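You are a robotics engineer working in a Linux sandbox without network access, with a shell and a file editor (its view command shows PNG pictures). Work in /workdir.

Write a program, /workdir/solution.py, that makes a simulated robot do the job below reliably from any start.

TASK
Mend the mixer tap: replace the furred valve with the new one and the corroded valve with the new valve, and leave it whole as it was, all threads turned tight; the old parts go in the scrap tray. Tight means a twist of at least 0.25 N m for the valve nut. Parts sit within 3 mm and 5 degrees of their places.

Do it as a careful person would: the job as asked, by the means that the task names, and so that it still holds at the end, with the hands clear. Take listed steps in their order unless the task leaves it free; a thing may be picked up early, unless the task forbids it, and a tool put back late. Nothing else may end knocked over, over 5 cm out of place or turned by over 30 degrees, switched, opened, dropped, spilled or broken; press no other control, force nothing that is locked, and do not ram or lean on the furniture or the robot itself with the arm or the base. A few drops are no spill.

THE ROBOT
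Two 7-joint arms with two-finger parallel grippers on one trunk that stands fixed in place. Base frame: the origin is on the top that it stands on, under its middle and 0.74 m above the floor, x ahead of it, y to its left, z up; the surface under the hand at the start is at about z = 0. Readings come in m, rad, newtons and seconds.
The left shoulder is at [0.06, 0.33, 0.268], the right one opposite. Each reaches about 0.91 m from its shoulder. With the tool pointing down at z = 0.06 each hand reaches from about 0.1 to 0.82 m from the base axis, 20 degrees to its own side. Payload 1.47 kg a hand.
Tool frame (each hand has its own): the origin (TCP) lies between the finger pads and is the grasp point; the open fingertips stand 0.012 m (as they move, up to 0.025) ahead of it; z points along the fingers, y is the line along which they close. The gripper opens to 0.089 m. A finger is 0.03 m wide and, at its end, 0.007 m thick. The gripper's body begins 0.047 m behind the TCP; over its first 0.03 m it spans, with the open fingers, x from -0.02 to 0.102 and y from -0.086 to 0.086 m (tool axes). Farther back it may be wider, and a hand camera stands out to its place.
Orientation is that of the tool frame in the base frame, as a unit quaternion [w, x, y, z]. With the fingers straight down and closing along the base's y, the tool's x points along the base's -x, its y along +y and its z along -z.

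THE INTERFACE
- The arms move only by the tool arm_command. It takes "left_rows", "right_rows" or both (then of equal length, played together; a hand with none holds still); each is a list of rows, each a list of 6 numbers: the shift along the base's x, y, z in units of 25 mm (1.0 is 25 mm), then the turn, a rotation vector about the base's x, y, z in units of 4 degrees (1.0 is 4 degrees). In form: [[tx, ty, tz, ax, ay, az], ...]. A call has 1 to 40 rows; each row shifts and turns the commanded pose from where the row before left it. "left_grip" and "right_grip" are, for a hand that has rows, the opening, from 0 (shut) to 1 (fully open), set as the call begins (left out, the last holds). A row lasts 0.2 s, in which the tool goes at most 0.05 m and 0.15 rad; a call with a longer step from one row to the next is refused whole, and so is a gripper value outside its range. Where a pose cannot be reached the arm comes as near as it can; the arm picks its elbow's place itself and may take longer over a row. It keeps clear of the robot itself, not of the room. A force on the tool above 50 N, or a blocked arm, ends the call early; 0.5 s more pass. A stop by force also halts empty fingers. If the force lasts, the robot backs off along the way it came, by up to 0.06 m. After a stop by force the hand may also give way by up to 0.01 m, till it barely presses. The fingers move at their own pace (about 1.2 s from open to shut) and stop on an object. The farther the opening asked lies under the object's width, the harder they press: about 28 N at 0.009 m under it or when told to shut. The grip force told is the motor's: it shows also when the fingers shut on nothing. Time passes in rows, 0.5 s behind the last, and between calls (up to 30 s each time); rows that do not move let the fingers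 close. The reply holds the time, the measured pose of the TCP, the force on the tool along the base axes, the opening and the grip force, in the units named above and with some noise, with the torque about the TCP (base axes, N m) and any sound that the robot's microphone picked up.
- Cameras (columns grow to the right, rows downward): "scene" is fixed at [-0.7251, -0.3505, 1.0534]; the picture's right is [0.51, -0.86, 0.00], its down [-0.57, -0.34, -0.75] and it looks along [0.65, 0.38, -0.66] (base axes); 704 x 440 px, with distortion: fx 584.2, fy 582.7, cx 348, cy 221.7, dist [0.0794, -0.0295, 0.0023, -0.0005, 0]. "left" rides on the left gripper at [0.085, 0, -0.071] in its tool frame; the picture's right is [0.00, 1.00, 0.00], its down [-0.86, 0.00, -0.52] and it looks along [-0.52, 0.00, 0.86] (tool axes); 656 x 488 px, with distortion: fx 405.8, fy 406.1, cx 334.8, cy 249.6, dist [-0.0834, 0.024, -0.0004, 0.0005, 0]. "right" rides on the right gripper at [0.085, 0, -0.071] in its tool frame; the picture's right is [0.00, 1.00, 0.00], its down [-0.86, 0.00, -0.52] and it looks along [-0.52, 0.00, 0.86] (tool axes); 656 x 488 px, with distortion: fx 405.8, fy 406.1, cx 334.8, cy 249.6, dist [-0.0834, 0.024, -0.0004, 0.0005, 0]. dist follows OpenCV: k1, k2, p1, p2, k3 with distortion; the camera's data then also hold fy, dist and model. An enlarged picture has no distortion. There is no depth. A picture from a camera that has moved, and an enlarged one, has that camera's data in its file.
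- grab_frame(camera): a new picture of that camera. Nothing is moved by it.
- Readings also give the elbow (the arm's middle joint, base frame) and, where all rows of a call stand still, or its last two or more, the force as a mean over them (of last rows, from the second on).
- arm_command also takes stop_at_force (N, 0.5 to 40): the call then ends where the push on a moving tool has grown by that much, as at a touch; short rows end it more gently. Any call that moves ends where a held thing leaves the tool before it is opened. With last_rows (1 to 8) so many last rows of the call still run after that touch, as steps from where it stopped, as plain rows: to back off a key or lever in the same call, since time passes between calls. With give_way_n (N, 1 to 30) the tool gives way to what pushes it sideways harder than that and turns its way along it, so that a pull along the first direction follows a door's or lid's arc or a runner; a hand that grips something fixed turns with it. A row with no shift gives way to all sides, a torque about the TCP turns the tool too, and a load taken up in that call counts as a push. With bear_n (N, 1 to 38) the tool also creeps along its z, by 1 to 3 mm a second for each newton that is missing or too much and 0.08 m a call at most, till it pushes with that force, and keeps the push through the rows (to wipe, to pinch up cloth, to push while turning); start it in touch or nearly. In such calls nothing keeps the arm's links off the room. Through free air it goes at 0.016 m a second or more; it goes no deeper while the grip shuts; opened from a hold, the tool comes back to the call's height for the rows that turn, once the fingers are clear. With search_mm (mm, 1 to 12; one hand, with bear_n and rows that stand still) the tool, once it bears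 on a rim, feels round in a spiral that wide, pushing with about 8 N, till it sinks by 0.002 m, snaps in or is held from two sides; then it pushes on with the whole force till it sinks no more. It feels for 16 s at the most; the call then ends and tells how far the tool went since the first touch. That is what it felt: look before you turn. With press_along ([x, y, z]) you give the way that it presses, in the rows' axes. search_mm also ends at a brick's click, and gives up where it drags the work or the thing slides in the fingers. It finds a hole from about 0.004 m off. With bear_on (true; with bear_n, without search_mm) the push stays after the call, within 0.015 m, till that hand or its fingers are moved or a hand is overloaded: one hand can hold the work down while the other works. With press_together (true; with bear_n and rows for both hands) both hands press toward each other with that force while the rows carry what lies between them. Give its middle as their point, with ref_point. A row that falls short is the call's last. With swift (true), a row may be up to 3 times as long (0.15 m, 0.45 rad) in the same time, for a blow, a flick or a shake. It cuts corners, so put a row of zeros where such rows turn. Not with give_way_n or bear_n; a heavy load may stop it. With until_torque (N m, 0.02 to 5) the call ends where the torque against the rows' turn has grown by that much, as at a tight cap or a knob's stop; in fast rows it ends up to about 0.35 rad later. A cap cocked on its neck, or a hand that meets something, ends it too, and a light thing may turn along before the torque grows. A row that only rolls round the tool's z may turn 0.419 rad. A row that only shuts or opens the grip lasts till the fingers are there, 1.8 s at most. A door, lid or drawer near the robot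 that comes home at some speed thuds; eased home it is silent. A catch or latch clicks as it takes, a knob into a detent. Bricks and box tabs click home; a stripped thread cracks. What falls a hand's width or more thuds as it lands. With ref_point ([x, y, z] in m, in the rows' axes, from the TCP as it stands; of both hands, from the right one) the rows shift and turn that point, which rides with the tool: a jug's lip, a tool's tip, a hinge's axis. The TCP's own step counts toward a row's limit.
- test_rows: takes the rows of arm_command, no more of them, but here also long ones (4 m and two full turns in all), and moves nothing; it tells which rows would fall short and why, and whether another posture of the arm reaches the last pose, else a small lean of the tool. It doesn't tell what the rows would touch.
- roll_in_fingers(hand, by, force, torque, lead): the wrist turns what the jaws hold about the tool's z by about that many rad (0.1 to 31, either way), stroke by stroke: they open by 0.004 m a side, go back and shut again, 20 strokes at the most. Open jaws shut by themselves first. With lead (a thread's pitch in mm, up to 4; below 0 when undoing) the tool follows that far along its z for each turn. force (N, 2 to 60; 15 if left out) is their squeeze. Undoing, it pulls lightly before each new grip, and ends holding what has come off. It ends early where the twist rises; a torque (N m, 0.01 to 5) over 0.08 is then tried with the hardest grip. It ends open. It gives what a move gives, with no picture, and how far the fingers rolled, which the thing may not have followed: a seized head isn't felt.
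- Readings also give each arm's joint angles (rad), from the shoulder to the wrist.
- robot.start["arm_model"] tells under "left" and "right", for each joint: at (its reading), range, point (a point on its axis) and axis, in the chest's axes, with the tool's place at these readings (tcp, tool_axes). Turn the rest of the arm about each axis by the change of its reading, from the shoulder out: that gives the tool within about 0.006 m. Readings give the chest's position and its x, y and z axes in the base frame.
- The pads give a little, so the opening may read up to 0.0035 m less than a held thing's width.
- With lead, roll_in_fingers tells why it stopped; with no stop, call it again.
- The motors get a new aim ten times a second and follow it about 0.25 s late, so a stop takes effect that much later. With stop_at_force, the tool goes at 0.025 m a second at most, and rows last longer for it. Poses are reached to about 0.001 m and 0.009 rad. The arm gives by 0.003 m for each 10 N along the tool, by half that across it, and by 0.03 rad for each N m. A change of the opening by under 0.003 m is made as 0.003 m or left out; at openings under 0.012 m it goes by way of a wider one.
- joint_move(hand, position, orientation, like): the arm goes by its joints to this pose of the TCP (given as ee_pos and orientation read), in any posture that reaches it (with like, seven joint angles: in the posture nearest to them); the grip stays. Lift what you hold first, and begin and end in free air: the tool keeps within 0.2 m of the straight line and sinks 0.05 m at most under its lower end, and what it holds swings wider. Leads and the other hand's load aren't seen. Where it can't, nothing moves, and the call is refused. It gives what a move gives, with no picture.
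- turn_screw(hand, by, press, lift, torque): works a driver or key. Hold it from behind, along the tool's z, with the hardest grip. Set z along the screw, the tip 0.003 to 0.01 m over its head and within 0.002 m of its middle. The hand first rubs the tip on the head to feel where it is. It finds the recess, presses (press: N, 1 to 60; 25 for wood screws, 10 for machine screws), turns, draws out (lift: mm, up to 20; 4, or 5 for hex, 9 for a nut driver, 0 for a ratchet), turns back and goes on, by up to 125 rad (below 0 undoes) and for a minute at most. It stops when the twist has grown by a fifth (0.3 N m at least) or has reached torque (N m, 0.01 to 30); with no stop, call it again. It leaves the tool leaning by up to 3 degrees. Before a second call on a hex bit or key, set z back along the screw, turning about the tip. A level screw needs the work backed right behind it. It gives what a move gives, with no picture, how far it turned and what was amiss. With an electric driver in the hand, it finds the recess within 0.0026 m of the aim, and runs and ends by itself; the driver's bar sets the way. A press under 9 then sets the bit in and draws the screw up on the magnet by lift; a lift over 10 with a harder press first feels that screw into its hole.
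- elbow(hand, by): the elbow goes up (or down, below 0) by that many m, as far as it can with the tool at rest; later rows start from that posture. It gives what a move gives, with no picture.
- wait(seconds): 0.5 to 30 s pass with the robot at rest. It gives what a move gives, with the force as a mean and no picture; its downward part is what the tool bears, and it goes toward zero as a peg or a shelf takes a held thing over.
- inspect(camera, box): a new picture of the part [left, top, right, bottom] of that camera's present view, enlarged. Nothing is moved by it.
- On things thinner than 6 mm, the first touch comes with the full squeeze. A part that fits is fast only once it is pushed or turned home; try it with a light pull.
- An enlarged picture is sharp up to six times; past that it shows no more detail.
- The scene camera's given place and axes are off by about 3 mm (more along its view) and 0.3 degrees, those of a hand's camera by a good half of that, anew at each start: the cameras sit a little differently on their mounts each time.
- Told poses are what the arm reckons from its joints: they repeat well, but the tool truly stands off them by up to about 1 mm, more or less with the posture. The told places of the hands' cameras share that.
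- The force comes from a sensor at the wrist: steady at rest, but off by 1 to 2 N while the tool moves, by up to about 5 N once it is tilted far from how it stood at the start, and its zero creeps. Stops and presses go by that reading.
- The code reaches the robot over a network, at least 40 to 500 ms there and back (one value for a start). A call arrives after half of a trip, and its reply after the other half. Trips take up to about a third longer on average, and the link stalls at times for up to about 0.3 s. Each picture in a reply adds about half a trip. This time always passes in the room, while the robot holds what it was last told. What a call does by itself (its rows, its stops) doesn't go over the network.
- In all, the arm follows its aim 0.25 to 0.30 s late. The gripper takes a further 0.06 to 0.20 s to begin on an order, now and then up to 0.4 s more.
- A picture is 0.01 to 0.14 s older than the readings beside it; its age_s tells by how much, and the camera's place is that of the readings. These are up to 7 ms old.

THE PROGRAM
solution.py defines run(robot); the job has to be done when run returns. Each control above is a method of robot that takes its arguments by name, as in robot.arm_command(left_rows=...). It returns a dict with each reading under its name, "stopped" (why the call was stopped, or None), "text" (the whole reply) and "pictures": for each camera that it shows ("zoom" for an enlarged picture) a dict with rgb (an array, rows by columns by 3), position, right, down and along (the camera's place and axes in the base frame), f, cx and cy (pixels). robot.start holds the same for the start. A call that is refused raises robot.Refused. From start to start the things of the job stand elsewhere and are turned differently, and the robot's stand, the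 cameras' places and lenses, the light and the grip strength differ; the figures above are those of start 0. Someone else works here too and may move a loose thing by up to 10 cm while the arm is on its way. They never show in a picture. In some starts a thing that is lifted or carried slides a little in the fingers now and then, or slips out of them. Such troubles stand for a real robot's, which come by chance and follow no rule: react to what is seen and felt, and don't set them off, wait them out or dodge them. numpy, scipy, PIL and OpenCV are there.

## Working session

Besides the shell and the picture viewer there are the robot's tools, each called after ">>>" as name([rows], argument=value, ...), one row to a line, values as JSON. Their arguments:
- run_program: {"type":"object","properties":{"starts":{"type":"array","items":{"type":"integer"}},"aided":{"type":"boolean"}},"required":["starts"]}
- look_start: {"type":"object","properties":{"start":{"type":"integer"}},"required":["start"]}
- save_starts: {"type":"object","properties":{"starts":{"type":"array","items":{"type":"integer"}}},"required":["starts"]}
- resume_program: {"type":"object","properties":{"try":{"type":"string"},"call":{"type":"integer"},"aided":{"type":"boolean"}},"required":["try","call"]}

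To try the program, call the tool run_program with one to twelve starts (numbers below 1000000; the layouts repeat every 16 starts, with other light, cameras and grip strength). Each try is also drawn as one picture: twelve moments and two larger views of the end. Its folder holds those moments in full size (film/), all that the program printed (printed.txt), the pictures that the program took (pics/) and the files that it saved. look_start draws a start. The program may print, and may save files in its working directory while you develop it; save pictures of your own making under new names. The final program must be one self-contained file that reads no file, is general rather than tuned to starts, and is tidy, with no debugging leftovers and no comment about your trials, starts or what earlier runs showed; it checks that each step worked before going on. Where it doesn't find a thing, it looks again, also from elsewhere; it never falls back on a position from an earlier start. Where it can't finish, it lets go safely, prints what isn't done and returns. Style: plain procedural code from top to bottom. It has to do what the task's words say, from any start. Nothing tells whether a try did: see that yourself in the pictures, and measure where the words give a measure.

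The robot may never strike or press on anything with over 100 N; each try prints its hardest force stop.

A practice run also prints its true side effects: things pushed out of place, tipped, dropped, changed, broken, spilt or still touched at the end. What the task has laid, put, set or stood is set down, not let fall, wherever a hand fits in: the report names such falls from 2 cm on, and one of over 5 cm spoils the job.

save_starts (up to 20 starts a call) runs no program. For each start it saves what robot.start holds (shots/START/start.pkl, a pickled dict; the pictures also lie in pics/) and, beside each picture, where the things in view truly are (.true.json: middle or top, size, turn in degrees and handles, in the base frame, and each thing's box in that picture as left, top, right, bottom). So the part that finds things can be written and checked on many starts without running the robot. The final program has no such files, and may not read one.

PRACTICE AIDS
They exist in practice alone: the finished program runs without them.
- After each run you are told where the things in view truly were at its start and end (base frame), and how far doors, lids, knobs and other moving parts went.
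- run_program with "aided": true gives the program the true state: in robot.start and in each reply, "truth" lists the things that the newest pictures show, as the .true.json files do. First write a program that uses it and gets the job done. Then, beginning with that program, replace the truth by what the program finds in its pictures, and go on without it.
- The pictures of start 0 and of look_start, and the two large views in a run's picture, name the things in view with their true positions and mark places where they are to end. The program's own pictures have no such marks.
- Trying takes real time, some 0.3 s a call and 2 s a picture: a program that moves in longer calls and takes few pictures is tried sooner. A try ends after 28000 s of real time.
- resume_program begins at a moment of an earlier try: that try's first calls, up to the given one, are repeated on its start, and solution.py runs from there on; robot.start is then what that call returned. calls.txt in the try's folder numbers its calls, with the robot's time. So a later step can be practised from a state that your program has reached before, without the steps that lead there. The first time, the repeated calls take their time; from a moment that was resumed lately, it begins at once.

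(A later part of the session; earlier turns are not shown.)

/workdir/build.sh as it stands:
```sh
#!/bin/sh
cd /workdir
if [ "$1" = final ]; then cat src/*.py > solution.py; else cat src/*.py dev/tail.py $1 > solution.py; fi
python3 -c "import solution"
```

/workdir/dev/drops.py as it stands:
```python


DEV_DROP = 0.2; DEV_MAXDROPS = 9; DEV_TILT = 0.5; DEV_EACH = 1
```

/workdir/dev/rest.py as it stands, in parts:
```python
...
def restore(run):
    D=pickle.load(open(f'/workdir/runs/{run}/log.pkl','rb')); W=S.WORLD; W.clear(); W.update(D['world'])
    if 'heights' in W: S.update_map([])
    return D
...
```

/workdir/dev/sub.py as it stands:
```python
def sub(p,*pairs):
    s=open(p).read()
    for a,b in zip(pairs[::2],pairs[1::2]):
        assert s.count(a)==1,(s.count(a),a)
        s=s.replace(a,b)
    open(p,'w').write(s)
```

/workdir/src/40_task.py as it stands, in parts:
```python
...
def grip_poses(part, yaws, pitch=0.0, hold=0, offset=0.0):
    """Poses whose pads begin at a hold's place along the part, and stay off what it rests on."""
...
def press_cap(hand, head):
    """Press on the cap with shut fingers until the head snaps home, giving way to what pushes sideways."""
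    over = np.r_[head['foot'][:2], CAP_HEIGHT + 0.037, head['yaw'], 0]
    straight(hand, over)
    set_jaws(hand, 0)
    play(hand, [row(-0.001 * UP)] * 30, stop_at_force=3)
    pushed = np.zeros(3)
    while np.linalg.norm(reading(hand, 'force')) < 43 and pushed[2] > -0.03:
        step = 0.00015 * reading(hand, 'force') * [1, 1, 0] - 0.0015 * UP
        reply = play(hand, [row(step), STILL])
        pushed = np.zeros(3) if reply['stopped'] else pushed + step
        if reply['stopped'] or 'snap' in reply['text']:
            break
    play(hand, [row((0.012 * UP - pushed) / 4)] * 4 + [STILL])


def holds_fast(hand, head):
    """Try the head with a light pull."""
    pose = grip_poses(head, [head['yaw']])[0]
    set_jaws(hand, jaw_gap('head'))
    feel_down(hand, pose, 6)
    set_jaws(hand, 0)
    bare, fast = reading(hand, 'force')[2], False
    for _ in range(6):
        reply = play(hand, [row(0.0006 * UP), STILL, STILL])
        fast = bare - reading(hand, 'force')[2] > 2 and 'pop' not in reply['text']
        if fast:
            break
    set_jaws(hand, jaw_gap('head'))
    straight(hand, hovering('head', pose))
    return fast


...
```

```bash
cd /workdir && n=$(grep -n "did not go home" runs/033_start26/printed.txt | head -1 | cut -d: -f1); sed -n "$((n-62)),$((n-8))p" runs/033_start26/printed.txt | sed 's/head pan, tilt: [^]]*]//; s/j3 [^ ]* //; s/<fit//' | grep -v "travel\|pic" | cut -c1-150
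```

```text
  1104 l 2170 5 [0.2554 0.1614 0.2215 -170 -0] F[0.9 0.3 1.8] Tz 0.04 op 0.0000 g 22 press_cap 
  1105 l 2172 1 [0.2553 0.1613 0.2214 -170 -0] F[0.9 0.4 1.9] Tz 0.04 op 0.0569 g 0 set_jaws<holds_fast 
  1106 l 2173 30 [0.2553 0.1613 0.2214 -170 -0] F[0.9 0.4 1.9] Tz 0.04 op 0.0569 g 0 feel_down<holds_fast left hand out of reach, approached as far as
  1107 l 2175 1 [0.2553 0.1613 0.2213 -170 -0] F[0.9 0.3 1.9] Tz 0.04 op 0.0000 g 23 set_jaws<holds_fast 
  1108 l 2176 3 [0.2557 0.1611 0.2221 -170 -0] F[0.9 0.6 1.9] Tz 0.04 op 0.0000 g 23 holds_fast 
  1109 l 2178 3 [0.2557 0.1611 0.2220 -170 -0] F[1.0 0.4 1.9] Tz 0.04 op 0.0000 g 22 holds_fast 
  1110 l 2179 3 [0.2557 0.1613 0.2231 -170 -0] F[1.2 0.5 1.8] Tz 0.04 op 0.0000 g 22 holds_fast 
  1111 l 2180 3 [0.2557 0.1613 0.2231 -170 -0] F[1.2 0.5 1.9] Tz 0.04 op 0.0000 g 23 holds_fast 
  1112 l 2182 3 [0.2556 0.1612 0.2242 -170 -0] F[1.1 0.6 1.7] Tz 0.04 op 0.0000 g 22 holds_fast 
  1113 l 2183 3 [0.2557 0.1611 0.2252 -170 -0] F[1.1 0.5 1.7] Tz 0.04 op 0.0000 g 22 holds_fast 
  1114 l 2184 1 [0.2557 0.1611 0.2251 -170 -0] F[1.1 0.5 1.9] Tz 0.03 op 0.0569 g 0 set_jaws<holds_fast 
  1115 l 2185 12 [0.2557 0.1611 0.2251 -170 -0] F[1.1 0.4 1.7] Tz 0.03 op 0.0569 g 0 straight<holds_fast left hand out of reach, approached as far as 
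  1116 l 2186 12 [0.2557 0.1611 0.2251 -170 -0] F[1.2 0.5 1.7] Tz 0.03 op 0.0569 g 0 straight<press_cap left hand out of reach, approached as far as t
  1117 l 2188 1 [0.2557 0.1611 0.2250 -170 -0] F[0.9 0.5 1.7] Tz 0.03 op 0.0000 g 22 set_jaws<press_cap 
  1118 l 2195 30 [0.2556 0.1610 0.2040 -170 -0] F[1.2 0.7 1.9] Tz 0.04 op 0.0000 g 22 press_cap 
  1119 l 2196 2 [0.2554 0.1611 0.2018 -170 -0] F[1.1 0.6 2.0] Tz 0.04 op 0.0000 g 23 press_cap 
  1120 l 2197 2 [0.2555 0.1611 0.2004 -170 -0] F[1.2 0.7 1.9] Tz 0.04 op 0.0000 g 23 press_cap 
  1121 l 2198 2 [0.2558 0.1609 0.1992 -170 -0] F[1.2 0.6 2.0] Tz 0.04 op 0.0000 g 23 press_cap 
  1122 l 2199 2 [0.2559 0.1610 0.1969 -170 -0] F[1.3 0.4 1.7] Tz 0.03 op 0.0000 g 22 press_cap 
  1123 l 2200 2 [0.2567 0.1615 0.1960 -170 -0] F[1.3 0.5 1.8] Tz 0.03 op 0.0000 g 23 press_cap 
  1124 l 2201 2 [0.2569 0.1615 0.1946 -170 -0] F[1.2 0.6 1.6] Tz 0.03 op 0.0000 g 22 press_cap 
  1125 l 2202 2 [0.2567 0.1613 0.1927 -170 -0] F[1.2 0.5 1.7] Tz 0.04 op 0.0000 g 22 press_cap 
  1126 l 2203 2 [0.2568 0.1615 0.1915 -170 -0] F[1.2 0.5 1.7] Tz 0.04 op 0.0000 g 22 press_cap 
  1127 l 2204 2 [0.2568 0.1616 0.1905 -170 -0] F[1.3 0.6 1.5] Tz 0.04 op 0.0000 g 23 press_cap 
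  1128 l 2205 2 [0.2572 0.1615 0.1902 -170 0] F[-1.7 0.4 6.6] Tz 0.03 op 0.0000 g 22 press_cap 
  1129 l 2206 2 [0.2571 0.1615 0.1901 -170 -0] F[-0.3 2.3 9.1] Tz 0.03 op 0.0000 g 22 press_cap 
  1130 l 2207 2 [0.2571 0.1615 0.1901 -170 -0] F[0.6 0.7 10.7] Tz 0.06 op 0.0000 g 22 press_cap 
  1131 l 2208 2 [0.2571 0.1615 0.1900 -170 -0] F[-0.4 1.6 15.3] Tz 0.07 op 0.0000 g 22 press_cap 
  1132 l 2210 2 [0.2571 0.1615 0.1900 -170 -0] F[-0.9 2.3 17.9] Tz 0.07 op 0.0000 g 22 press_cap 
  1133 l 2210 2 [0.2572 0.1613 0.1899 -170 -0] F[-2.1 3.3 22.8] Tz 0.08 op 0.0000 g 22 press_cap 
  1134 l 2212 2 [0.2571 0.1613 0.1899 -170 -0] F[-1.1 1.8 24.4] Tz 0.10 op 0.0000 g 22 press_cap 
  1135 l 2213 2 [0.2571 0.1613 0.1898 -170 -0] F[-2.3 2.7 29.1] Tz 0.10 op 0.0000 g 22 press_cap 
  1136 l 2214 2 [0.2570 0.1614 0.1898 -170 -1] F[-1.3 1.1 30.7] Tz 0.10 op 0.0000 g 21 press_cap 
  1137 l 2215 2 [0.2570 0.1614 0.1898 -170 -1] F[-2.3 2.0 35.5] Tz 0.10 op 0.0000 g 22 press_cap 
  1138 l 2216 2 [0.2570 0.1613 0.1898 -170 -1] F[-2.9 2.5 38.0] Tz 0.10 op 0.0000 g 22 press_cap 
  1139 l 2218 5 [0.2554 0.1610 0.2154 -170 -0] F[1.3 0.8 1.4] Tz 0.03 op 0.0000 g 23 press_cap 
  1140 l 2219 1 [0.2555 0.1609 0.2155 -170 -0] F[1.3 0.6 1.5] Tz 0.03 op 0.0576 g 0 set_jaws<holds_fast 
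  1141 l 2220 29 [0.2555 0.1609 0.2155 -170 -0] F[1.3 0.8 1.5] Tz 0.03 op 0.0576 g 0 feel_down<holds_fast left hand out of reach, approached as far as
  1142 l 2222 1 [0.2555 0.1609 0.2154 -170 -0] F[1.3 0.7 1.5] Tz 0.03 op 0.0000 g 21 set_jaws<holds_fast 
  1143 l 2223 3 [0.2555 0.1611 0.2164 -170 -0] F[1.3 0.6 1.6] Tz 0.04 op 0.0000 g 21 holds_fast 
  1144 l 2224 3 [0.2555 0.1611 0.2164 -170 -0] F[1.3 0.6 1.5] Tz 0.03 op 0.0000 g 21 holds_fast 
  1145 l 2226 3 [0.2557 0.1609 0.2177 -170 -0] F[1.2 0.7 1.5] Tz 0.04 op 0.0000 g 21 holds_fast 
  1146 l 2227 3 [0.2557 0.1609 0.2176 -170 -0] F[1.4 0.7 1.5] Tz 0.04 op 0.0000 g 21 holds_fast 
  1147 l 2228 3 [0.2557 0.1612 0.2185 -170 -0] F[1.1 0.8 1.5] Tz 0.04 op 0.0000 g 21 holds_fast 
  1148 l 2229 3 [0.2555 0.1613 0.2196 -170 -0] F[1.1 0.6 1.5] Tz 0.04 op 0.0000 g 21 holds_fast 
  1149 l 2231 1 [0.2555 0.1613 0.2195 -170 -0] F[1.2 0.5 1.6] Tz 0.04 op 0.0571 g 0 set_jaws<holds_fast 
  1150 l 2232 12 [0.2555 0.1613 0.2195 -170 -0] F[1.2 0.5 1.5] Tz 0.04 op 0.0571 g 0 straight<holds_fast left hand out of reach, approached as far as 
```

```bash
cd /workdir && grep "^  10[5-9][0-9] \|^  110[0-3] \|^  115[0-9] " runs/033_start26/printed.txt | sed 's/head pan, tilt: [^]]*]//; s/<fit//' | grep -v "press_cap *$" | cut -c1-175; grep "^ *1106\b" runs/033_start26/calls.txt | cut -c1-200;  cd dev; python3 - <<'E'
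from s1 import *
D=restore('033_start26')
for n in (1070,1075,1080,1106):
    e=D['log'][n-1]
    if 'reply' in e: print(n,e['name'],[l for l in e['reply']['text'].split('\n') if 'reach' in l or 'joint' in l][:3])
E
```

```text
  1051 l 2083 40 [0.4609 0.4476 0.1408 -33 0] j3 -0.16 F[1.2 0.3 1.3] Tz 0.04 op 0.0437 g 27 travel<park 
  1052 l 2088 20 [0.4510 0.4760 0.0966 -90 62] j3 -0.28 F[0.9 -1.3 0.8] Tz -0.06 op 0.0437 g 28 travel<park 
  1054 pic left snap<park
  1055 l 2090 5 [0.4495 0.3512 0.0740 -90 62] j3 -0.18 F[0.7 -1.2 0.6] Tz -0.05 op 0.0437 g 28 straight<park 
  1056 l 2095 20 [0.4512 0.3509 0.0243 -90 62] j3 -0.15 F[0.9 -1.5 2.0] Tz -0.07 op 0.0437 g 28 feel_down<set_down<park  | stopped in row 20 (left hand): touch
  1057 l 2096 1 [0.4512 0.3508 0.0243 -90 62] j3 -0.15 F[1.0 -1.4 1.5] Tz -0.09 op 0.0576 g 0 set_jaws<let_go<set_down<park 
  1058 l 2097 3 [0.4504 0.4205 0.0618 -90 62] j3 -0.21 F[1.1 -1.4 1.6] Tz -0.10 op 0.0576 g 0 straight<let_go<set_down<park 
  1060 l 2104 27 [0.4520 0.3399 0.1076 45 0] j3 0.93 F[1.4 0.2 1.8] Tz 0.04 op 0.0576 g 0 travel<go_over<pick_up 
  1062 pic left snap<look_again<pick_up
  1064 l 2107 4 [0.4514 0.3407 0.1076 38 0] j3 0.91 F[1.2 0.1 1.6] Tz 0.04 op 0.0576 g 0 travel<go_over<pick_up 
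  1066 pic left snap<look_again<pick_up
  1067 l 2108 1 [0.4515 0.3407 0.1076 37 0] j3 0.91 F[1.3 0.1 1.6] Tz 0.05 op 0.0576 g 0 straight<pick_up 
  1068 l 2114 25 [0.4518 0.3403 0.0286 37 0] j3 0.82 F[1.0 0.2 1.9] Tz 0.05 op 0.0576 g 0 feel_down<close_on<pick_up 
  1069 l 2116 1 [0.4518 0.3404 0.0286 37 -0] j3 0.82 F[0.8 0.2 2.2] Tz 0.04 op 0.0439 g 28 set_jaws<close_on<pick_up 
  1070 l 2117 4 [0.4513 0.3405 0.0740 37 0] j3 0.95 F[0.8 0.2 1.7] Tz 0.04 op 0.0439 g 27 straight<pick_up 
  1072 l 2121 11 [0.3188 0.3364 0.2793 37 0] j3 0.49 F[1.5 0.4 1.2] Tz 0.05 op 0.0439 g 27 travel<carry_over<put_on 
  1073 l 2124 JM [0.2552 0.1595 0.2805 90 -0] j3 0.04 F[1.1 0.1 1.1] Tz 0.04 op 0.0439 g 27 travel<carry_over<put_on 
  1075 l 2126 6 [0.2548 0.1610 0.2063 90 0] j3 0.05 F[0.9 0.1 1.2] Tz 0.05 op 0.0439 g 27 travel<carry_over<put_on 
  1077 l 2129 14 [0.2550 0.1586 0.1857 90 0] j3 0.06 F[1.1 0.0 1.3] Tz 0.05 op 0.0439 g 28 feel_down<put_on 
  1078 l 2130 1 [0.2553 0.1603 0.1856 90 0] j3 0.06 F[1.1 -0.2 1.3] Tz 0.05 op 0.0439 g 27 settle<put_on 
  1079 l 2131 15 [0.2554 0.1605 0.1796 90 -0] j3 0.05 F[0.9 0.4 1.2] Tz 0.05 op 0.0439 g 27 feel_down<put_on  | stopped in row 3 (left hand): touch
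  1080 l 2135 14 [0.2552 0.1606 0.1633 90 -0] j3 0.06 F[-0.1 1.1 2.3] Tz 0.04 op 0.0439 g 28 feel_down<put_on  | stopped in row 14 (left hand): touch
  1081 l 2136 1 [0.2556 0.1598 0.1631 90 -0] j3 0.06 F[1.2 0.1 1.8] Tz 0.04 op 0.0571 g 0 set_jaws<let_go 
  1082 l 2138 3 [0.2547 0.1602 0.2421 90 -0] j3 0.07 F[0.9 0.3 1.9] Tz 0.05 op 0.0571 g 0 straight<let_go 
  1083 l 2141 27 [0.2552 0.1602 0.2207 -170 -0] j3 0.85 F[1.2 0.2 1.7] Tz 0.05 op 0.0571 g 0 straight<press_cap left hand out of reach, approached as far as the arm can: row 1
  1103 l 2169 2 [0.2574 0.1612 0.1898 -170 -0] j3 0.93 F[-4.7 0.9 21.3] Tz 0.07 op 0.0000 g 22 press_cap  | heard: snap
  1150 l 2232 12 [0.2555 0.1613 0.2195 -170 -0] j3 0.85 F[1.2 0.5 1.5] Tz 0.04 op 0.0571 g 0 straight<holds_fast left hand out of reach, approached as far as the arm can: row 
  1152 l 2240 37 [0.2559 0.1609 0.2404 -45 -0] j3 0.35 F[1.1 0.7 1.3] Tz 0.04 op 0.0571 g 0 travel<go_over<pick_up 
  1154 l 2246 25 [0.2562 0.1598 0.1628 -45 -0] j3 0.41 F[1.1 0.4 1.5] Tz 0.04 op 0.0571 g 0 feel_down<close_on<pick_up 
  1155 l 2247 1 [0.2553 0.1592 0.1628 -45 -0] j3 0.41 F[1.2 0.5 1.6] Tz 0.04 op 0.0571 g 0 settle<close_on<pick_up 
  1156 l 2248 1 [0.2551 0.1603 0.1628 -45 -0] j3 0.41 F[1.0 0.5 1.6] Tz 0.04 op 0.0571 g 0 settle<close_on<pick_up 
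  1157 l 2250 1 [0.2550 0.1602 0.1628 -45 -0] j3 0.41 F[-2.4 -1.4 2.2] Tz 0.08 op 0.0425 g 27 set_jaws<close_on<pick_up 
  1158 l 2253 11 [0.2554 0.1599 0.1841 -45 0] j3 0.39 F[1.1 0.6 0.7] Tz 0.04 op 0.0425 g 27 straight<pick_up  | heard: pop
  1159 l 2254 2 [0.2547 0.1607 0.2072 -45 0] j3 0.36 F[1.6 0.5 0.9] Tz 0.04 op 0.0425 g 28 straight<pick_up 
1106 2173.2 s arm_command
1070 arm_command ['left_joint angles: [-0.984, 0.033, 0.953, 2.524, -0.047, 0.599, 0.66]', 'right_joint angles: [0.005, 0.445, -0.005, 1.009, 0.0, 1.691, 0.899]', "left joints allow a turn about the tool's z of: [4.363, -2.269]"]
1075 arm_command ['left_joint angles: [0.665, -0.764, 0.047, 2.737, 0.031, 1.164, 2.251]', 'right_joint angles: [0.005, 0.445, -0.005, 1.009, 0.0, 1.691, 0.899]', "left joints allow a turn about the tool's z of: [6.283, -1.571]"]
1080 arm_command ['left_joint angles: [0.653, -0.703, 0.058, 2.831, 0.049, 1.014, 2.238]', 'right_joint angles: [0.005, 0.445, -0.005, 1.009, 0.0, 1.691, 0.899]', "left joints allow a turn about the tool's z of: [6.283, -1.571]"]
1106 arm_command ['left_joint angles: [-0.66, -1.461, 0.845, 2.595, 0.88, 1.82, 3.067]', "left hand out of reach, approached as far as the arm can: row 1 (row 1: the arm would meet the robot's body; short by 0.001 m and 0.14 rad)", 'right_joint angles: [0.005, 0.445, -0.005, 1.009, 0.0, 1.691, 0.899]']
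```

```bash
cd /workdir && python3 - <<'E'
import sys; sys.path.insert(0,'dev')
from sub import sub
sub('src/40_task.py',"CAP_HEIGHT + 0.037, head['yaw'], 0]","CAP_HEIGHT + 0.037, head['yaw'] + head['skew'], 0]",
"pose = grip_poses(head, [head['yaw']])[0]","pose = grip_poses(head, [head['yaw'] + head['skew']])[0]")
E
grep -n "'yaw'\]" src/*.py | cut -c1-160; ./build.sh dev/drops.py
```

```text
src/40_task.py:23:    if part['yaw'] is not None:
src/40_task.py:24:        return part['yaw'] + np.arange(8) * np.pi / 4
src/40_task.py:82:    other_flats = part['yaw'] is not None and part['place'] == 'bench' and np.cos(pose[3] - part['yaw'] - part['skew']) < 0.9
src/40_task.py:135:    if part['yaw'] is not None:
src/40_task.py:136:        part['skew'] = round((here(hand)[3] - part['yaw']) / (np.pi / 4)) * np.pi / 4
src/40_task.py:164:        yaw = flat_yaw(picture, part, part['yaw'] or here(hand)[3] - part['skew'])
src/40_task.py:165:        if part['yaw'] is None or abs(yaw - part['yaw']) > 0.05:
src/40_task.py:166:            part['yaw'] = yaw
src/40_task.py:174:            kind, pose = part['kind'], grip_poses(part, [grip['yaw']], *grip['style'])[0]
src/40_task.py:186:        grip, foot, yaw = go_over(part, needs, most_stops), part['foot'], part['yaw']
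src/40_task.py:189:        if apart(foot, part['foot']) < 0.005 and yaw == part['yaw']:
src/40_task.py:192:    pose = grip_poses(part, [grip['yaw']], *grip['style'])[0]
src/40_task.py:376:    part = dict(part, foot=foot, axis=axis, yaw=part['yaw'] if axis[2] > 0.94 else None)
src/40_task.py:609:    over = np.r_[head['foot'][:2], CAP_HEIGHT + 0.037, head['yaw'] + head['skew'], 0]
src/40_task.py:625:    pose = grip_poses(head, [head['yaw'] + head['skew']])[0]
src/40_task.py:782:        column['head']['yaw'] = WORLD['tap_yaw']
```

>>> run_program(starts=[26,49,55,66], aided=true)

```text
start 26: the program ran to its end; ended at 594 s after 340 calls; force stops 0; side effects: tap worn hot was dropped, not set down; picture: runs/034_start26/film.png
truly, at the start (base frame, m): tap shroud middle [0.255, 0.34, 0.117], turned -90.0 degrees; new valve middle [0.319, 0.332, 0.033], turned -114.0 degrees; tap shroud middle [0.255, 0.16, 0.117], turned -90.0 degrees; hot tap head middle [0.255, 0.34, 0.15], turned -90.0 degrees; cold tap head middle [0.255, 0.16, 0.15], turned -90.0 degrees; tap scrap top [0.154, -0.053, 0.004], turned -126.0 degrees; mixer tap leaflet middle [0.524, -0.109, 0.133], turned -78.0 degrees; valve block middle [0.255, 0.53, 0.008], turned -90.0 degrees
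truly, at the end (base frame, m): tap shroud middle [0.398, 0.411, 0.015], turned -109.0 degrees; new valve middle [0.319, 0.332, 0.033], turned -114.0 degrees; tap shroud middle [0.255, 0.16, 0.117], turned -90.0 degrees; valve nut middle [0.33, 0.655, 0.008], turned -109.0 degrees; hot tap head middle [0.534, 0.438, 0.022], turned -78.0 degrees; cold tap head middle [0.255, 0.16, 0.15], turned -90.0 degrees; furred valve middle [0.346, 0.244, 0.012], turned -134.0 degrees; tap scrap top [0.154, -0.053, 0.004], turned -126.0 degrees; mixer tap leaflet middle [0.524, -0.109, 0.133], turned -78.0 degrees

start 49: the program ran to its end; ended at 585 s after 299 calls; force stops 0; side effects: none; picture: runs/034_start49/film.png
truly, at the start (base frame, m): new valve middle [0.21, 0.177, 0.033], turned -136.0 degrees; tap shroud middle [0.205, -0.11, 0.117], turned -90.0 degrees; tap shroud middle [0.205, -0.29, 0.117], turned -90.0 degrees; hot tap head middle [0.205, -0.11, 0.15], turned -90.0 degrees; cold tap head middle [0.205, -0.29, 0.15], turned -90.0 degrees; mixer tap leaflet middle [0.456, -0.503, 0.133], turned -89.0 degrees; scrap tray middle [0.272, -0.543, 0.014], turned -95.0 degrees
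truly, at the end (base frame, m): new valve middle [0.21, 0.177, 0.033], turned -136.0 degrees; tap shroud middle [0.722, -0.006, 0.024], turned 27.0 degrees; new valve middle [0.439, -0.104, 0.025], turned 94.0 degrees; tap shroud middle [0.205, -0.29, 0.117], turned -90.0 degrees; valve nut middle [0.458, -0.101, 0.008], turned -111.0 degrees; hot tap head middle [0.421, 0.084, 0.016], turned 17.0 degrees; cold tap head middle [0.205, -0.29, 0.15], turned -90.0 degrees; furred valve middle [0.272, -0.543, 0.037], turned 30.0 degrees

start 55: the program ran to its end; ended at 2359 s after 1147 calls; force stops 0; side effects: tap worn hot was dropped, not set down; picture: runs/034_start55/film.png
truly, at the start (base frame, m): new valve middle [0.024, 0.218, 0.033], turned -25.0 degrees; tap shroud middle [0.205, -0.01, 0.117], turned -90.0 degrees; new valve middle [0.098, -0.077, 0.033], turned 91.0 degrees; tap shroud middle [0.205, -0.19, 0.117], turned -90.0 degrees; hot tap head middle [0.205, -0.01, 0.15], turned -90.0 degrees; cold tap head middle [0.205, -0.19, 0.15], turned -90.0 degrees; mixer tap leaflet middle [0.452, -0.417, 0.133], turned -80.0 degrees; scrap tray middle [0.198, -0.394, 0.014], turned -111.0 degrees
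truly, at the end (base frame, m):

start 66: the program ran to its end; ended at 2074 s after 1175 calls; force stops 0; side effects: tap shroud cold on the floor; picture: runs/034_start66/film.png
truly, at the start (base frame, m): new valve middle [0.46, -0.163, 0.033], turned 24.0 degrees; tap shroud middle [0.41, -0.095, 0.117], turned 0.0 degrees; new valve middle [0.123, 0.024, 0.033], turned -13.0 degrees; tap shroud middle [0.59, -0.095, 0.117], turned 0.0 degrees; hot tap head middle [0.41, -0.095, 0.15], turned 0.0 degrees; cold tap head middle [0.59, -0.095, 0.15], turned 0.0 degrees; tap scrap top [0.835, -0.122, 0.004], turned 37.0 degrees; valve block middle [0.22, -0.095, 0.008], turned 0.0 degrees
truly, at the end (base frame, m): tap shroud middle [0.411, -0.095, 0.117], turned 179.0 degrees; new valve middle [0.59, -0.095, 0.121], turned 5.0 degrees; hot tap head middle [0.41, -0.095, 0.15], turned 43.0 degrees; valve nut middle [0.59, -0.095, 0.111], turned -129.0 degrees; cold tap head middle [0.528, -0.242, 0.016], turned -13.0 degrees; furred valve middle [0.812, -0.139, 0.037], turned 86.0 degrees; corroded valve middle [0.859, -0.103, 0.037], turned 1.0 degrees; tap scrap top [0.835, -0.122, 0.004], turned 37.0 degrees; mixer tap leaflet middle [0.861, 0.197, 0.133], turned -8.0 degrees
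```

```bash
cd /workdir && for s in 26 49 55 66; do echo == $s; grep -v "^  [0-9]\|FIT\|sight\|^ *$\|IDENT\|slipped" runs/034_start$s/printed.txt | sed 's/lost at [^]]*]//; s/  */ /g; s/truth (.[a-z ]*., /T/; s/SEEK [a-z]* [a-z]* ->//' | awk '/DROP/{printf "%s", $0; next}{print}' | cut -c1-170; done
```

```text
== 26
 DROP hot head [0.4 0.41 0.172 0.256 0.478]  bench [0.533 0.4389 0.0213] tilt 90 T[0.534, 0.438, 0.022], 90, -78.0)
 DROP hot shroud [ 0.255 0.34 0.194 1.572 -0.004]  loose [0.2551 0.34 0.1172] tilt 0 T[0.246, 0.342, 0.136], 32, -94.0)
the hot shroud was not between the fingers
  loose [0.2551 0.34 0.1172] tilt 0 T[0.246, 0.343, 0.136], 31, -92.0)
the hot shroud was not between the fingers
  loose [0.2472 0.3426 0.1374] tilt 33 T[0.246, 0.343, 0.136], 31, -92.0)
 DROP hot nut [0.34 0.53 0.22 0.78 0.005]  bench [0.3295 0.6541 0.0078] tilt 0 T[0.33, 0.655, 0.008], 0, -109.0)
 DROP hot valve [ 0.255 0.341 0.184 1.083 -0.195]  loose [0.2551 0.34 0.121 ] tilt 0 T[0.319, 0.332, 0.033], 0, -114.0)
the hot valve was not between the fingers
  loose [0.2551 0.34 0.121 ] tilt 0 T[0.319, 0.332, 0.033], 0, -114.0)
the hot valve was not between the fingers
  loose [0.2589 0.3392 0.1146] tilt 146 T[0.319, 0.332, 0.033], 0, -114.0)
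the hot valve was not between the fingers
  bench [0.3457 0.2431 0.012 ] tilt 90 T[0.346, 0.244, 0.012], 90, -134.0)
not finished: the hot valve cannot be reached
cpu 134
== 49
 DROP hot head [ 0.361 -0.06 0.196 -0.541 -0.1 ]  bench [0.423 0.0829 0.0162] tilt 0 T[0.421, 0.084, 0.016], 0, 17.0)
 DROP hot shroud [ 0.36 -0.06 0.122 -0.289 0.466]  bench [0.2217 0.0607 0.0274] tilt 69 T[0.205, -0.29, 0.117], 0, -90.0)
 DROP hot nut [ 0.36 -0.061 0.128 -0.282 0.475]  bench [ 0.4608 -0.1008 0.0078] tilt 180 T[0.46, -0.101, 0.008], 180, -112.0)
 DROP new valve [ 0.267 -0.08 0.17 -2.838 0.891]  bench [ 0.2924 -0.0623 0.012 ] tilt 90 T[0.292, -0.063, 0.012], 90, -46.0)
not finished: the right arm was stopped on its way
cpu 93
== 55
  loose [ 0.2041 -0.0106 0.1498] tilt 0 T[0.205, -0.01, 0.151], 0, -89.0)
 DROP hot head [ 0.204 -0.011 0.2 0.786 0. ]  loose [ 0.2041 -0.0106 0.1498] tilt 0 T[0.205, -0.01, 0.151], 0, -89.0)
 DROP hot shroud [ 0.205 -0.011 0.204 1.307 -0.009]  loose [ 0.2041 -0.0106 0.1172] tilt 0 T[0.204, -0.01, 0.117], 0, -83.0)
 DROP hot nut [ 0.47 -0. 0.127 0.83 -0.433]  bench [ 0.3861 -0.071 0.0078] tilt 180 T[0.469, -0.001, 0.106], 0, 168.0)
 DROP hot valve [ 0.216 -0.337 0.19 -1.882 0.495]  bench [ 0.1708 -0.4005 0.016 ] tilt 90 T[0.171, -0.402, 0.016], 90, 165.0)
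  bench [ 0.0687 -0.044 0.012 ] tilt 90 T[0.07, -0.044, 0.012], 90, 63.0)
the new valve was not between the fingers
  bench [ 0.0676 -0.0434 0.012 ] tilt 90 T[0.068, -0.044, 0.012], 90, 59.0)
the new valve was not between the fingers
  bench [ 0.066 -0.0433 0.012 ] tilt 90 T[0.066, -0.044, 0.012], 90, 55.0)
the new valve was not between the fingers
  bench [ 0.0649 -0.0434 0.012 ] tilt 90 T[0.066, -0.044, 0.012], 90, 53.0)
the new valve was not between the fingers
  bench [ 0.096 -0.0699 0.012 ] tilt 90 T[0.065, -0.044, 0.012], 90, 50.0)
 DROP new valve [ 0.095 -0.071 0.137 2.437 0.261]  bench [ 0.0913 -0.0859 0.012 ] tilt 90 T[0.093, -0.085, 0.012], 90, -128.0)
  bench [0.6964 0.0807 0.0152] tilt 180 T[0.698, 0.046, 0.026], 100, -22.0)
 DROP cold nut [ 0.205 -0.19 0.28 -0.631 -0.41 ]  loose [ 0.2047 -0.1894 0.116 ] tilt 0 truth None
the cold nut was not between the fingers
  loose [ 0.2047 -0.1894 0.116 ] tilt 0 truth None
the cold nut was not between the fingers
  bench [ 0.7035 -0.2549 0.019 ] tilt 90 truth None
 DROP cold valve [ 0.217 -0.242 0.205 -1.539 0.736]  loose [ 0.2047 -0.1894 0.121 ] tilt 0 T[0.205, -0.01, 0.121], 0, 56.0)
the cold valve was not between the fingers
  loose [ 0.2047 -0.1894 0.121 ] tilt 0 T[0.205, -0.01, 0.121], 0, 56.0)
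the cold valve was not between the fingers
  bench [ 0.295 -0.3853 0.012 ] tilt 90 T[0.205, -0.01, 0.121], 0, 56.0)
 DROP new valve [ 0.03 0.151 0.14 -1.041 -0.091]  bench [0.081 0.0896 0.033 ] tilt 0 T[0.024, 0.218, 0.033], 0, -25.0)
not finished: the cold nut cannot be reached
cpu 451
== 66
 DROP hot head [0.36 0.05 0.124 0.745 0.431]  bench [0.4009 0.2348 0.0162] tilt 0 T[0.402, 0.23, 0.016], 0, 43.0)
 DROP hot valve [ 0.59 -0.212 0.204 0.522 0.181]  bench [ 0.6528 -0.1912 0.012 ] tilt 90 T[0.654, -0.193, 0.012], 90, -73.0)
 DROP hot shroud [ 0.359 0.049 0.074 1.049 -0.008]  bench [0.3373 0.0387 0.0152] tilt 0 T[0.339, 0.038, 0.015], 0, -106.0)
 DROP cold head [ 0.59 -0.094 0.208 0.789 0.006]  loose [ 0.5896 -0.0933 0.1498] tilt 0 T[0.59, -0.095, 0.151], 0, 2.0)
 DROP cold shroud [ 0.622 -0.148 0.22 -0.005 0.271]  bench [ 0.566 -0.1277 0.0975] tilt 90 T[0.411, -0.095, 0.117], 0, 179.0)
the cold shroud is not where it was
  bench [ 0.6033 -0.1299 0.0885] tilt 90 T[0.411, -0.095, 0.117], 0, 179.0)
the cold shroud is not where it was
  bench [ 0.5396 -0.106 0.1004] tilt 62 T[0.411, -0.095, 0.117], 0, 179.0)
the cold shroud is not where it was
  bench [ 0.628 -0.1216 0.0885] tilt 90 T[0.411, -0.095, 0.117], 0, 179.0)
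the cold shroud is not where it was
  bench [ 0.6079 -0.1318 0.098 ] tilt 90 T[0.411, -0.095, 0.117], 0, 179.0)
the cold shroud is not where it was
  bench [ 0.4594 -0.0858 0.0919] tilt 73 T[0.411, -0.095, 0.117], 0, 179.0)
the cold shroud is not where it was
  bench [ 0.8013 -0.0078 0.0279] tilt 63 T[0.411, -0.095, 0.117], 0, 179.0)
 DROP cold nut [ 0.71 -0.24 0.1 0.287 0.459]  bench [ 0.7843 -0.2414 0.0078] tilt 180 T[0.785, -0.243, 0.008], 180, -104.0)
 DROP new valve [ 0.59 -0.093 0.156 0.263 0.004]  loose [ 0.5896 -0.0933 0.121 ] tilt 0 T[0.59, -0.095, 0.121], 0, 6.0)
the cold shroud is not where it was
  bench [0.6903 0.123 0.0277] tilt 49 T[0.411, -0.095, 0.117], 0, 179.0)
not finished: the cold shroud cannot be reached
cpu 478
```

```bash
cd /workdir && grep "^  2[789][0-9] " runs/034_start49/printed.txt | sed 's/head pan, tilt: [^]]*]//; s/<fit//; s/j3 [^ ]* //' | cut -c1-200 | tail -17;  n=$(grep -n "new valve was not" runs/034_start55/printed.txt | head -1 | cut -d: -f1); sed -n "$((n-7)),$((n))p" runs/034_start55/printed.txt | sed 's/head pan, tilt: [^]]*]//; s/j3 [^ ]* //; s/<fit//' | cut -c1-170; n=$(grep -n "DROP hot valve" runs/034_start55/printed.txt | head -1 | cut -d: -f1); sed -n "$((n)),$((n+24))p" runs/034_start55/printed.txt | grep -v "view" | tail -4 | cut -c1-150
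```

```text
  276 l 528 4 [0.3859 0.2362 0.3496 82 -0] F[0.1 0.0 0.0] Tz 0.00 op 0.0888 g 0 retire<make_room<travel<go_over 
  277 l 529 JM [0.3996 0.3296 0.3500 99 -0] F[0.4 -0.1 0.0] Tz 0.00 op 0.0888 g 0 retire<make_room<travel<go_over 
  279 l 531 3 [0.3998 0.3306 0.3803 99 0] F[0.5 -0.2 -0.1] Tz 0.00 op 0.0888 g 0 retire<make_room<travel<go_over 
  281 r 533 3 [0.2130 -0.0716 0.1701 90 -0] F[-0.1 0.4 0.4] Tz -0.02 op 0.0392 g 0 travel<go_over<pick_up 
  282 r 535 JM [0.2593 -0.1062 0.1698 45 0] F[0.4 0.1 0.4] Tz -0.02 op 0.0392 g 0 travel<go_over<pick_up 
  284 r 538 8 [0.3362 -0.0181 0.1078 45 -28] F[0.3 0.4 0.3] Tz -0.02 op 0.0392 g 0 travel<go_over<pick_up 
  286 pic right snap<look_again<pick_up
  287 r 540 1 [0.3369 -0.0195 0.1084 45 -28] F[0.1 0.5 0.3] Tz 0.00 op 0.0392 g 0 straight<pick_up 
  288 r 546 27 [0.3077 -0.0475 0.0310 45 -28] F[0.3 0.1 0.2] Tz -0.03 op 0.0392 g 0 feel_down<close_on<pick_up 
  289 r 548 1 [0.3069 -0.0469 0.0308 45 -28] F[0.3 0.3 0.5] Tz -0.03 op 0.0157 g 28 set_jaws<close_on<pick_up 
  290 r 549 4 [0.3082 -0.0480 0.0762 45 -28] F[0.2 0.0 -0.2] Tz -0.03 op 0.0157 g 28 straight<pick_up 
  292 r 562 36 [0.4913 -0.1014 0.1769 165 58] F[0.8 -0.2 -0.3] Tz -0.02 op 0.0157 g 28 travel<park the right wrist leant on something, up to 58 N |  | hardest press of base, trunk or arm so far: 58 N 
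  294 r 570 4 [0.4878 -0.1057 0.1768 165 60] F[0.9 0.1 0.0] Tz 0.03 op 0.0157 g 28 travel<park<stand_back the right wrist leant on something, up to 104 N |  | hardest press of base, trunk or arm so fa
  295 r 575 40 [0.4869 -0.1056 0.0709 166 60] F[0.5 -0.4 1.4] Tz 0.00 op 0.0157 g 27 feel_down<stand_back  | hardest press of base, trunk or arm so far: 58 N | stops so far: 2 | stopped in row 23 (rig
  296 r 576 24 [0.4870 -0.1056 0.0709 166 60] F[0.8 -0.2 1.3] Tz 0.05 op 0.0157 g 28 feel_down<stand_back  | hardest press of base, trunk or arm so far: 58 N | stops so far: 2 | stopped in row 2 (righ
  297 r 578 1 [0.4871 -0.1056 0.0709 166 60] F[1.1 0.0 0.8] Tz 0.02 op 0.0352 g 0 set_jaws<stand_back  | hardest press of base, trunk or arm so far: 58 N | stops so far: 2
  299 r 584 25 [0.4581 -0.0997 0.3799 145 -0] F[0.4 0.3 0.2] Tz -0.01 op 0.0352 g 0 retire<withdraw<stand_back  | hardest press of base, trunk or arm so far: 58 N | stops so far: 2
  294 pic left snap<look_again<pick_up
   FIT new valve [ 0.0698 -0.0434  0.012 ] score 0.77 truth ('new valve', [0.07, -0.044, 0.012], 90)
  295 l 547 1 [0.1169 -0.0899 0.1079 132 28] F[-0.2 0.1 1.1] Tz 0.00 op 0.0383 g 0 straight<pick_up 
  296 l 553 27 [0.0891 -0.0591 0.0308 132 28] F[-0.2 0.1 1.1] Tz -0.01 op 0.0383 g 0 feel_down<close_on<pick_up 
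  297 l 555 1 [0.0891 -0.0590 0.0309 132 28] F[-0.1 0.1 1.1] Tz -0.01 op 0.0295 g 28 set_jaws<close_on<pick_up 
  298 l 556 1 [0.0891 -0.0590 0.0308 132 28] F[-0.3 0.1 1.1] Tz -0.01 op 0.0392 g 0 set_jaws<close_on<pick_up 
  299 l 558 3 [0.1166 -0.0891 0.1085 132 28] F[0.0 -0.1 0.8] Tz -0.01 op 0.0392 g 0 straight<close_on<pick_up 
the new valve was not between the fingers
   sight 0.51[ 0.18 -0.38  0.02] 0.24[ 0.09 -0.29  0.01] 0.17[ 0.34 -0.23  0.02] 0.15[ 0.18 -0.24  0.08]
   IDENT 3 [ 0.176 -0.38   0.017] 0.86 (array([ 0.171, -0.401,  0.016]), array([-0.3 , -0.95,  0.  ]), 'bench')
   SEEK hot valve lost at [ 0.216 -0.337  0.   ] -> bench [ 0.1708 -0.4005  0.016 ] tilt 90 truth ('furred valve', [0.171, -0.402, 0.016], 90, 165.0)
  243 l 451 15 [0.1304 0.0386 0.2608 50 -0] j3 0.24 F[0.6 -0.4 0.1] Tz 0.00 op 0.0887 g 0 retire<make_room<travel<go_over head pan, tilt: [-0.072, 1.1
```

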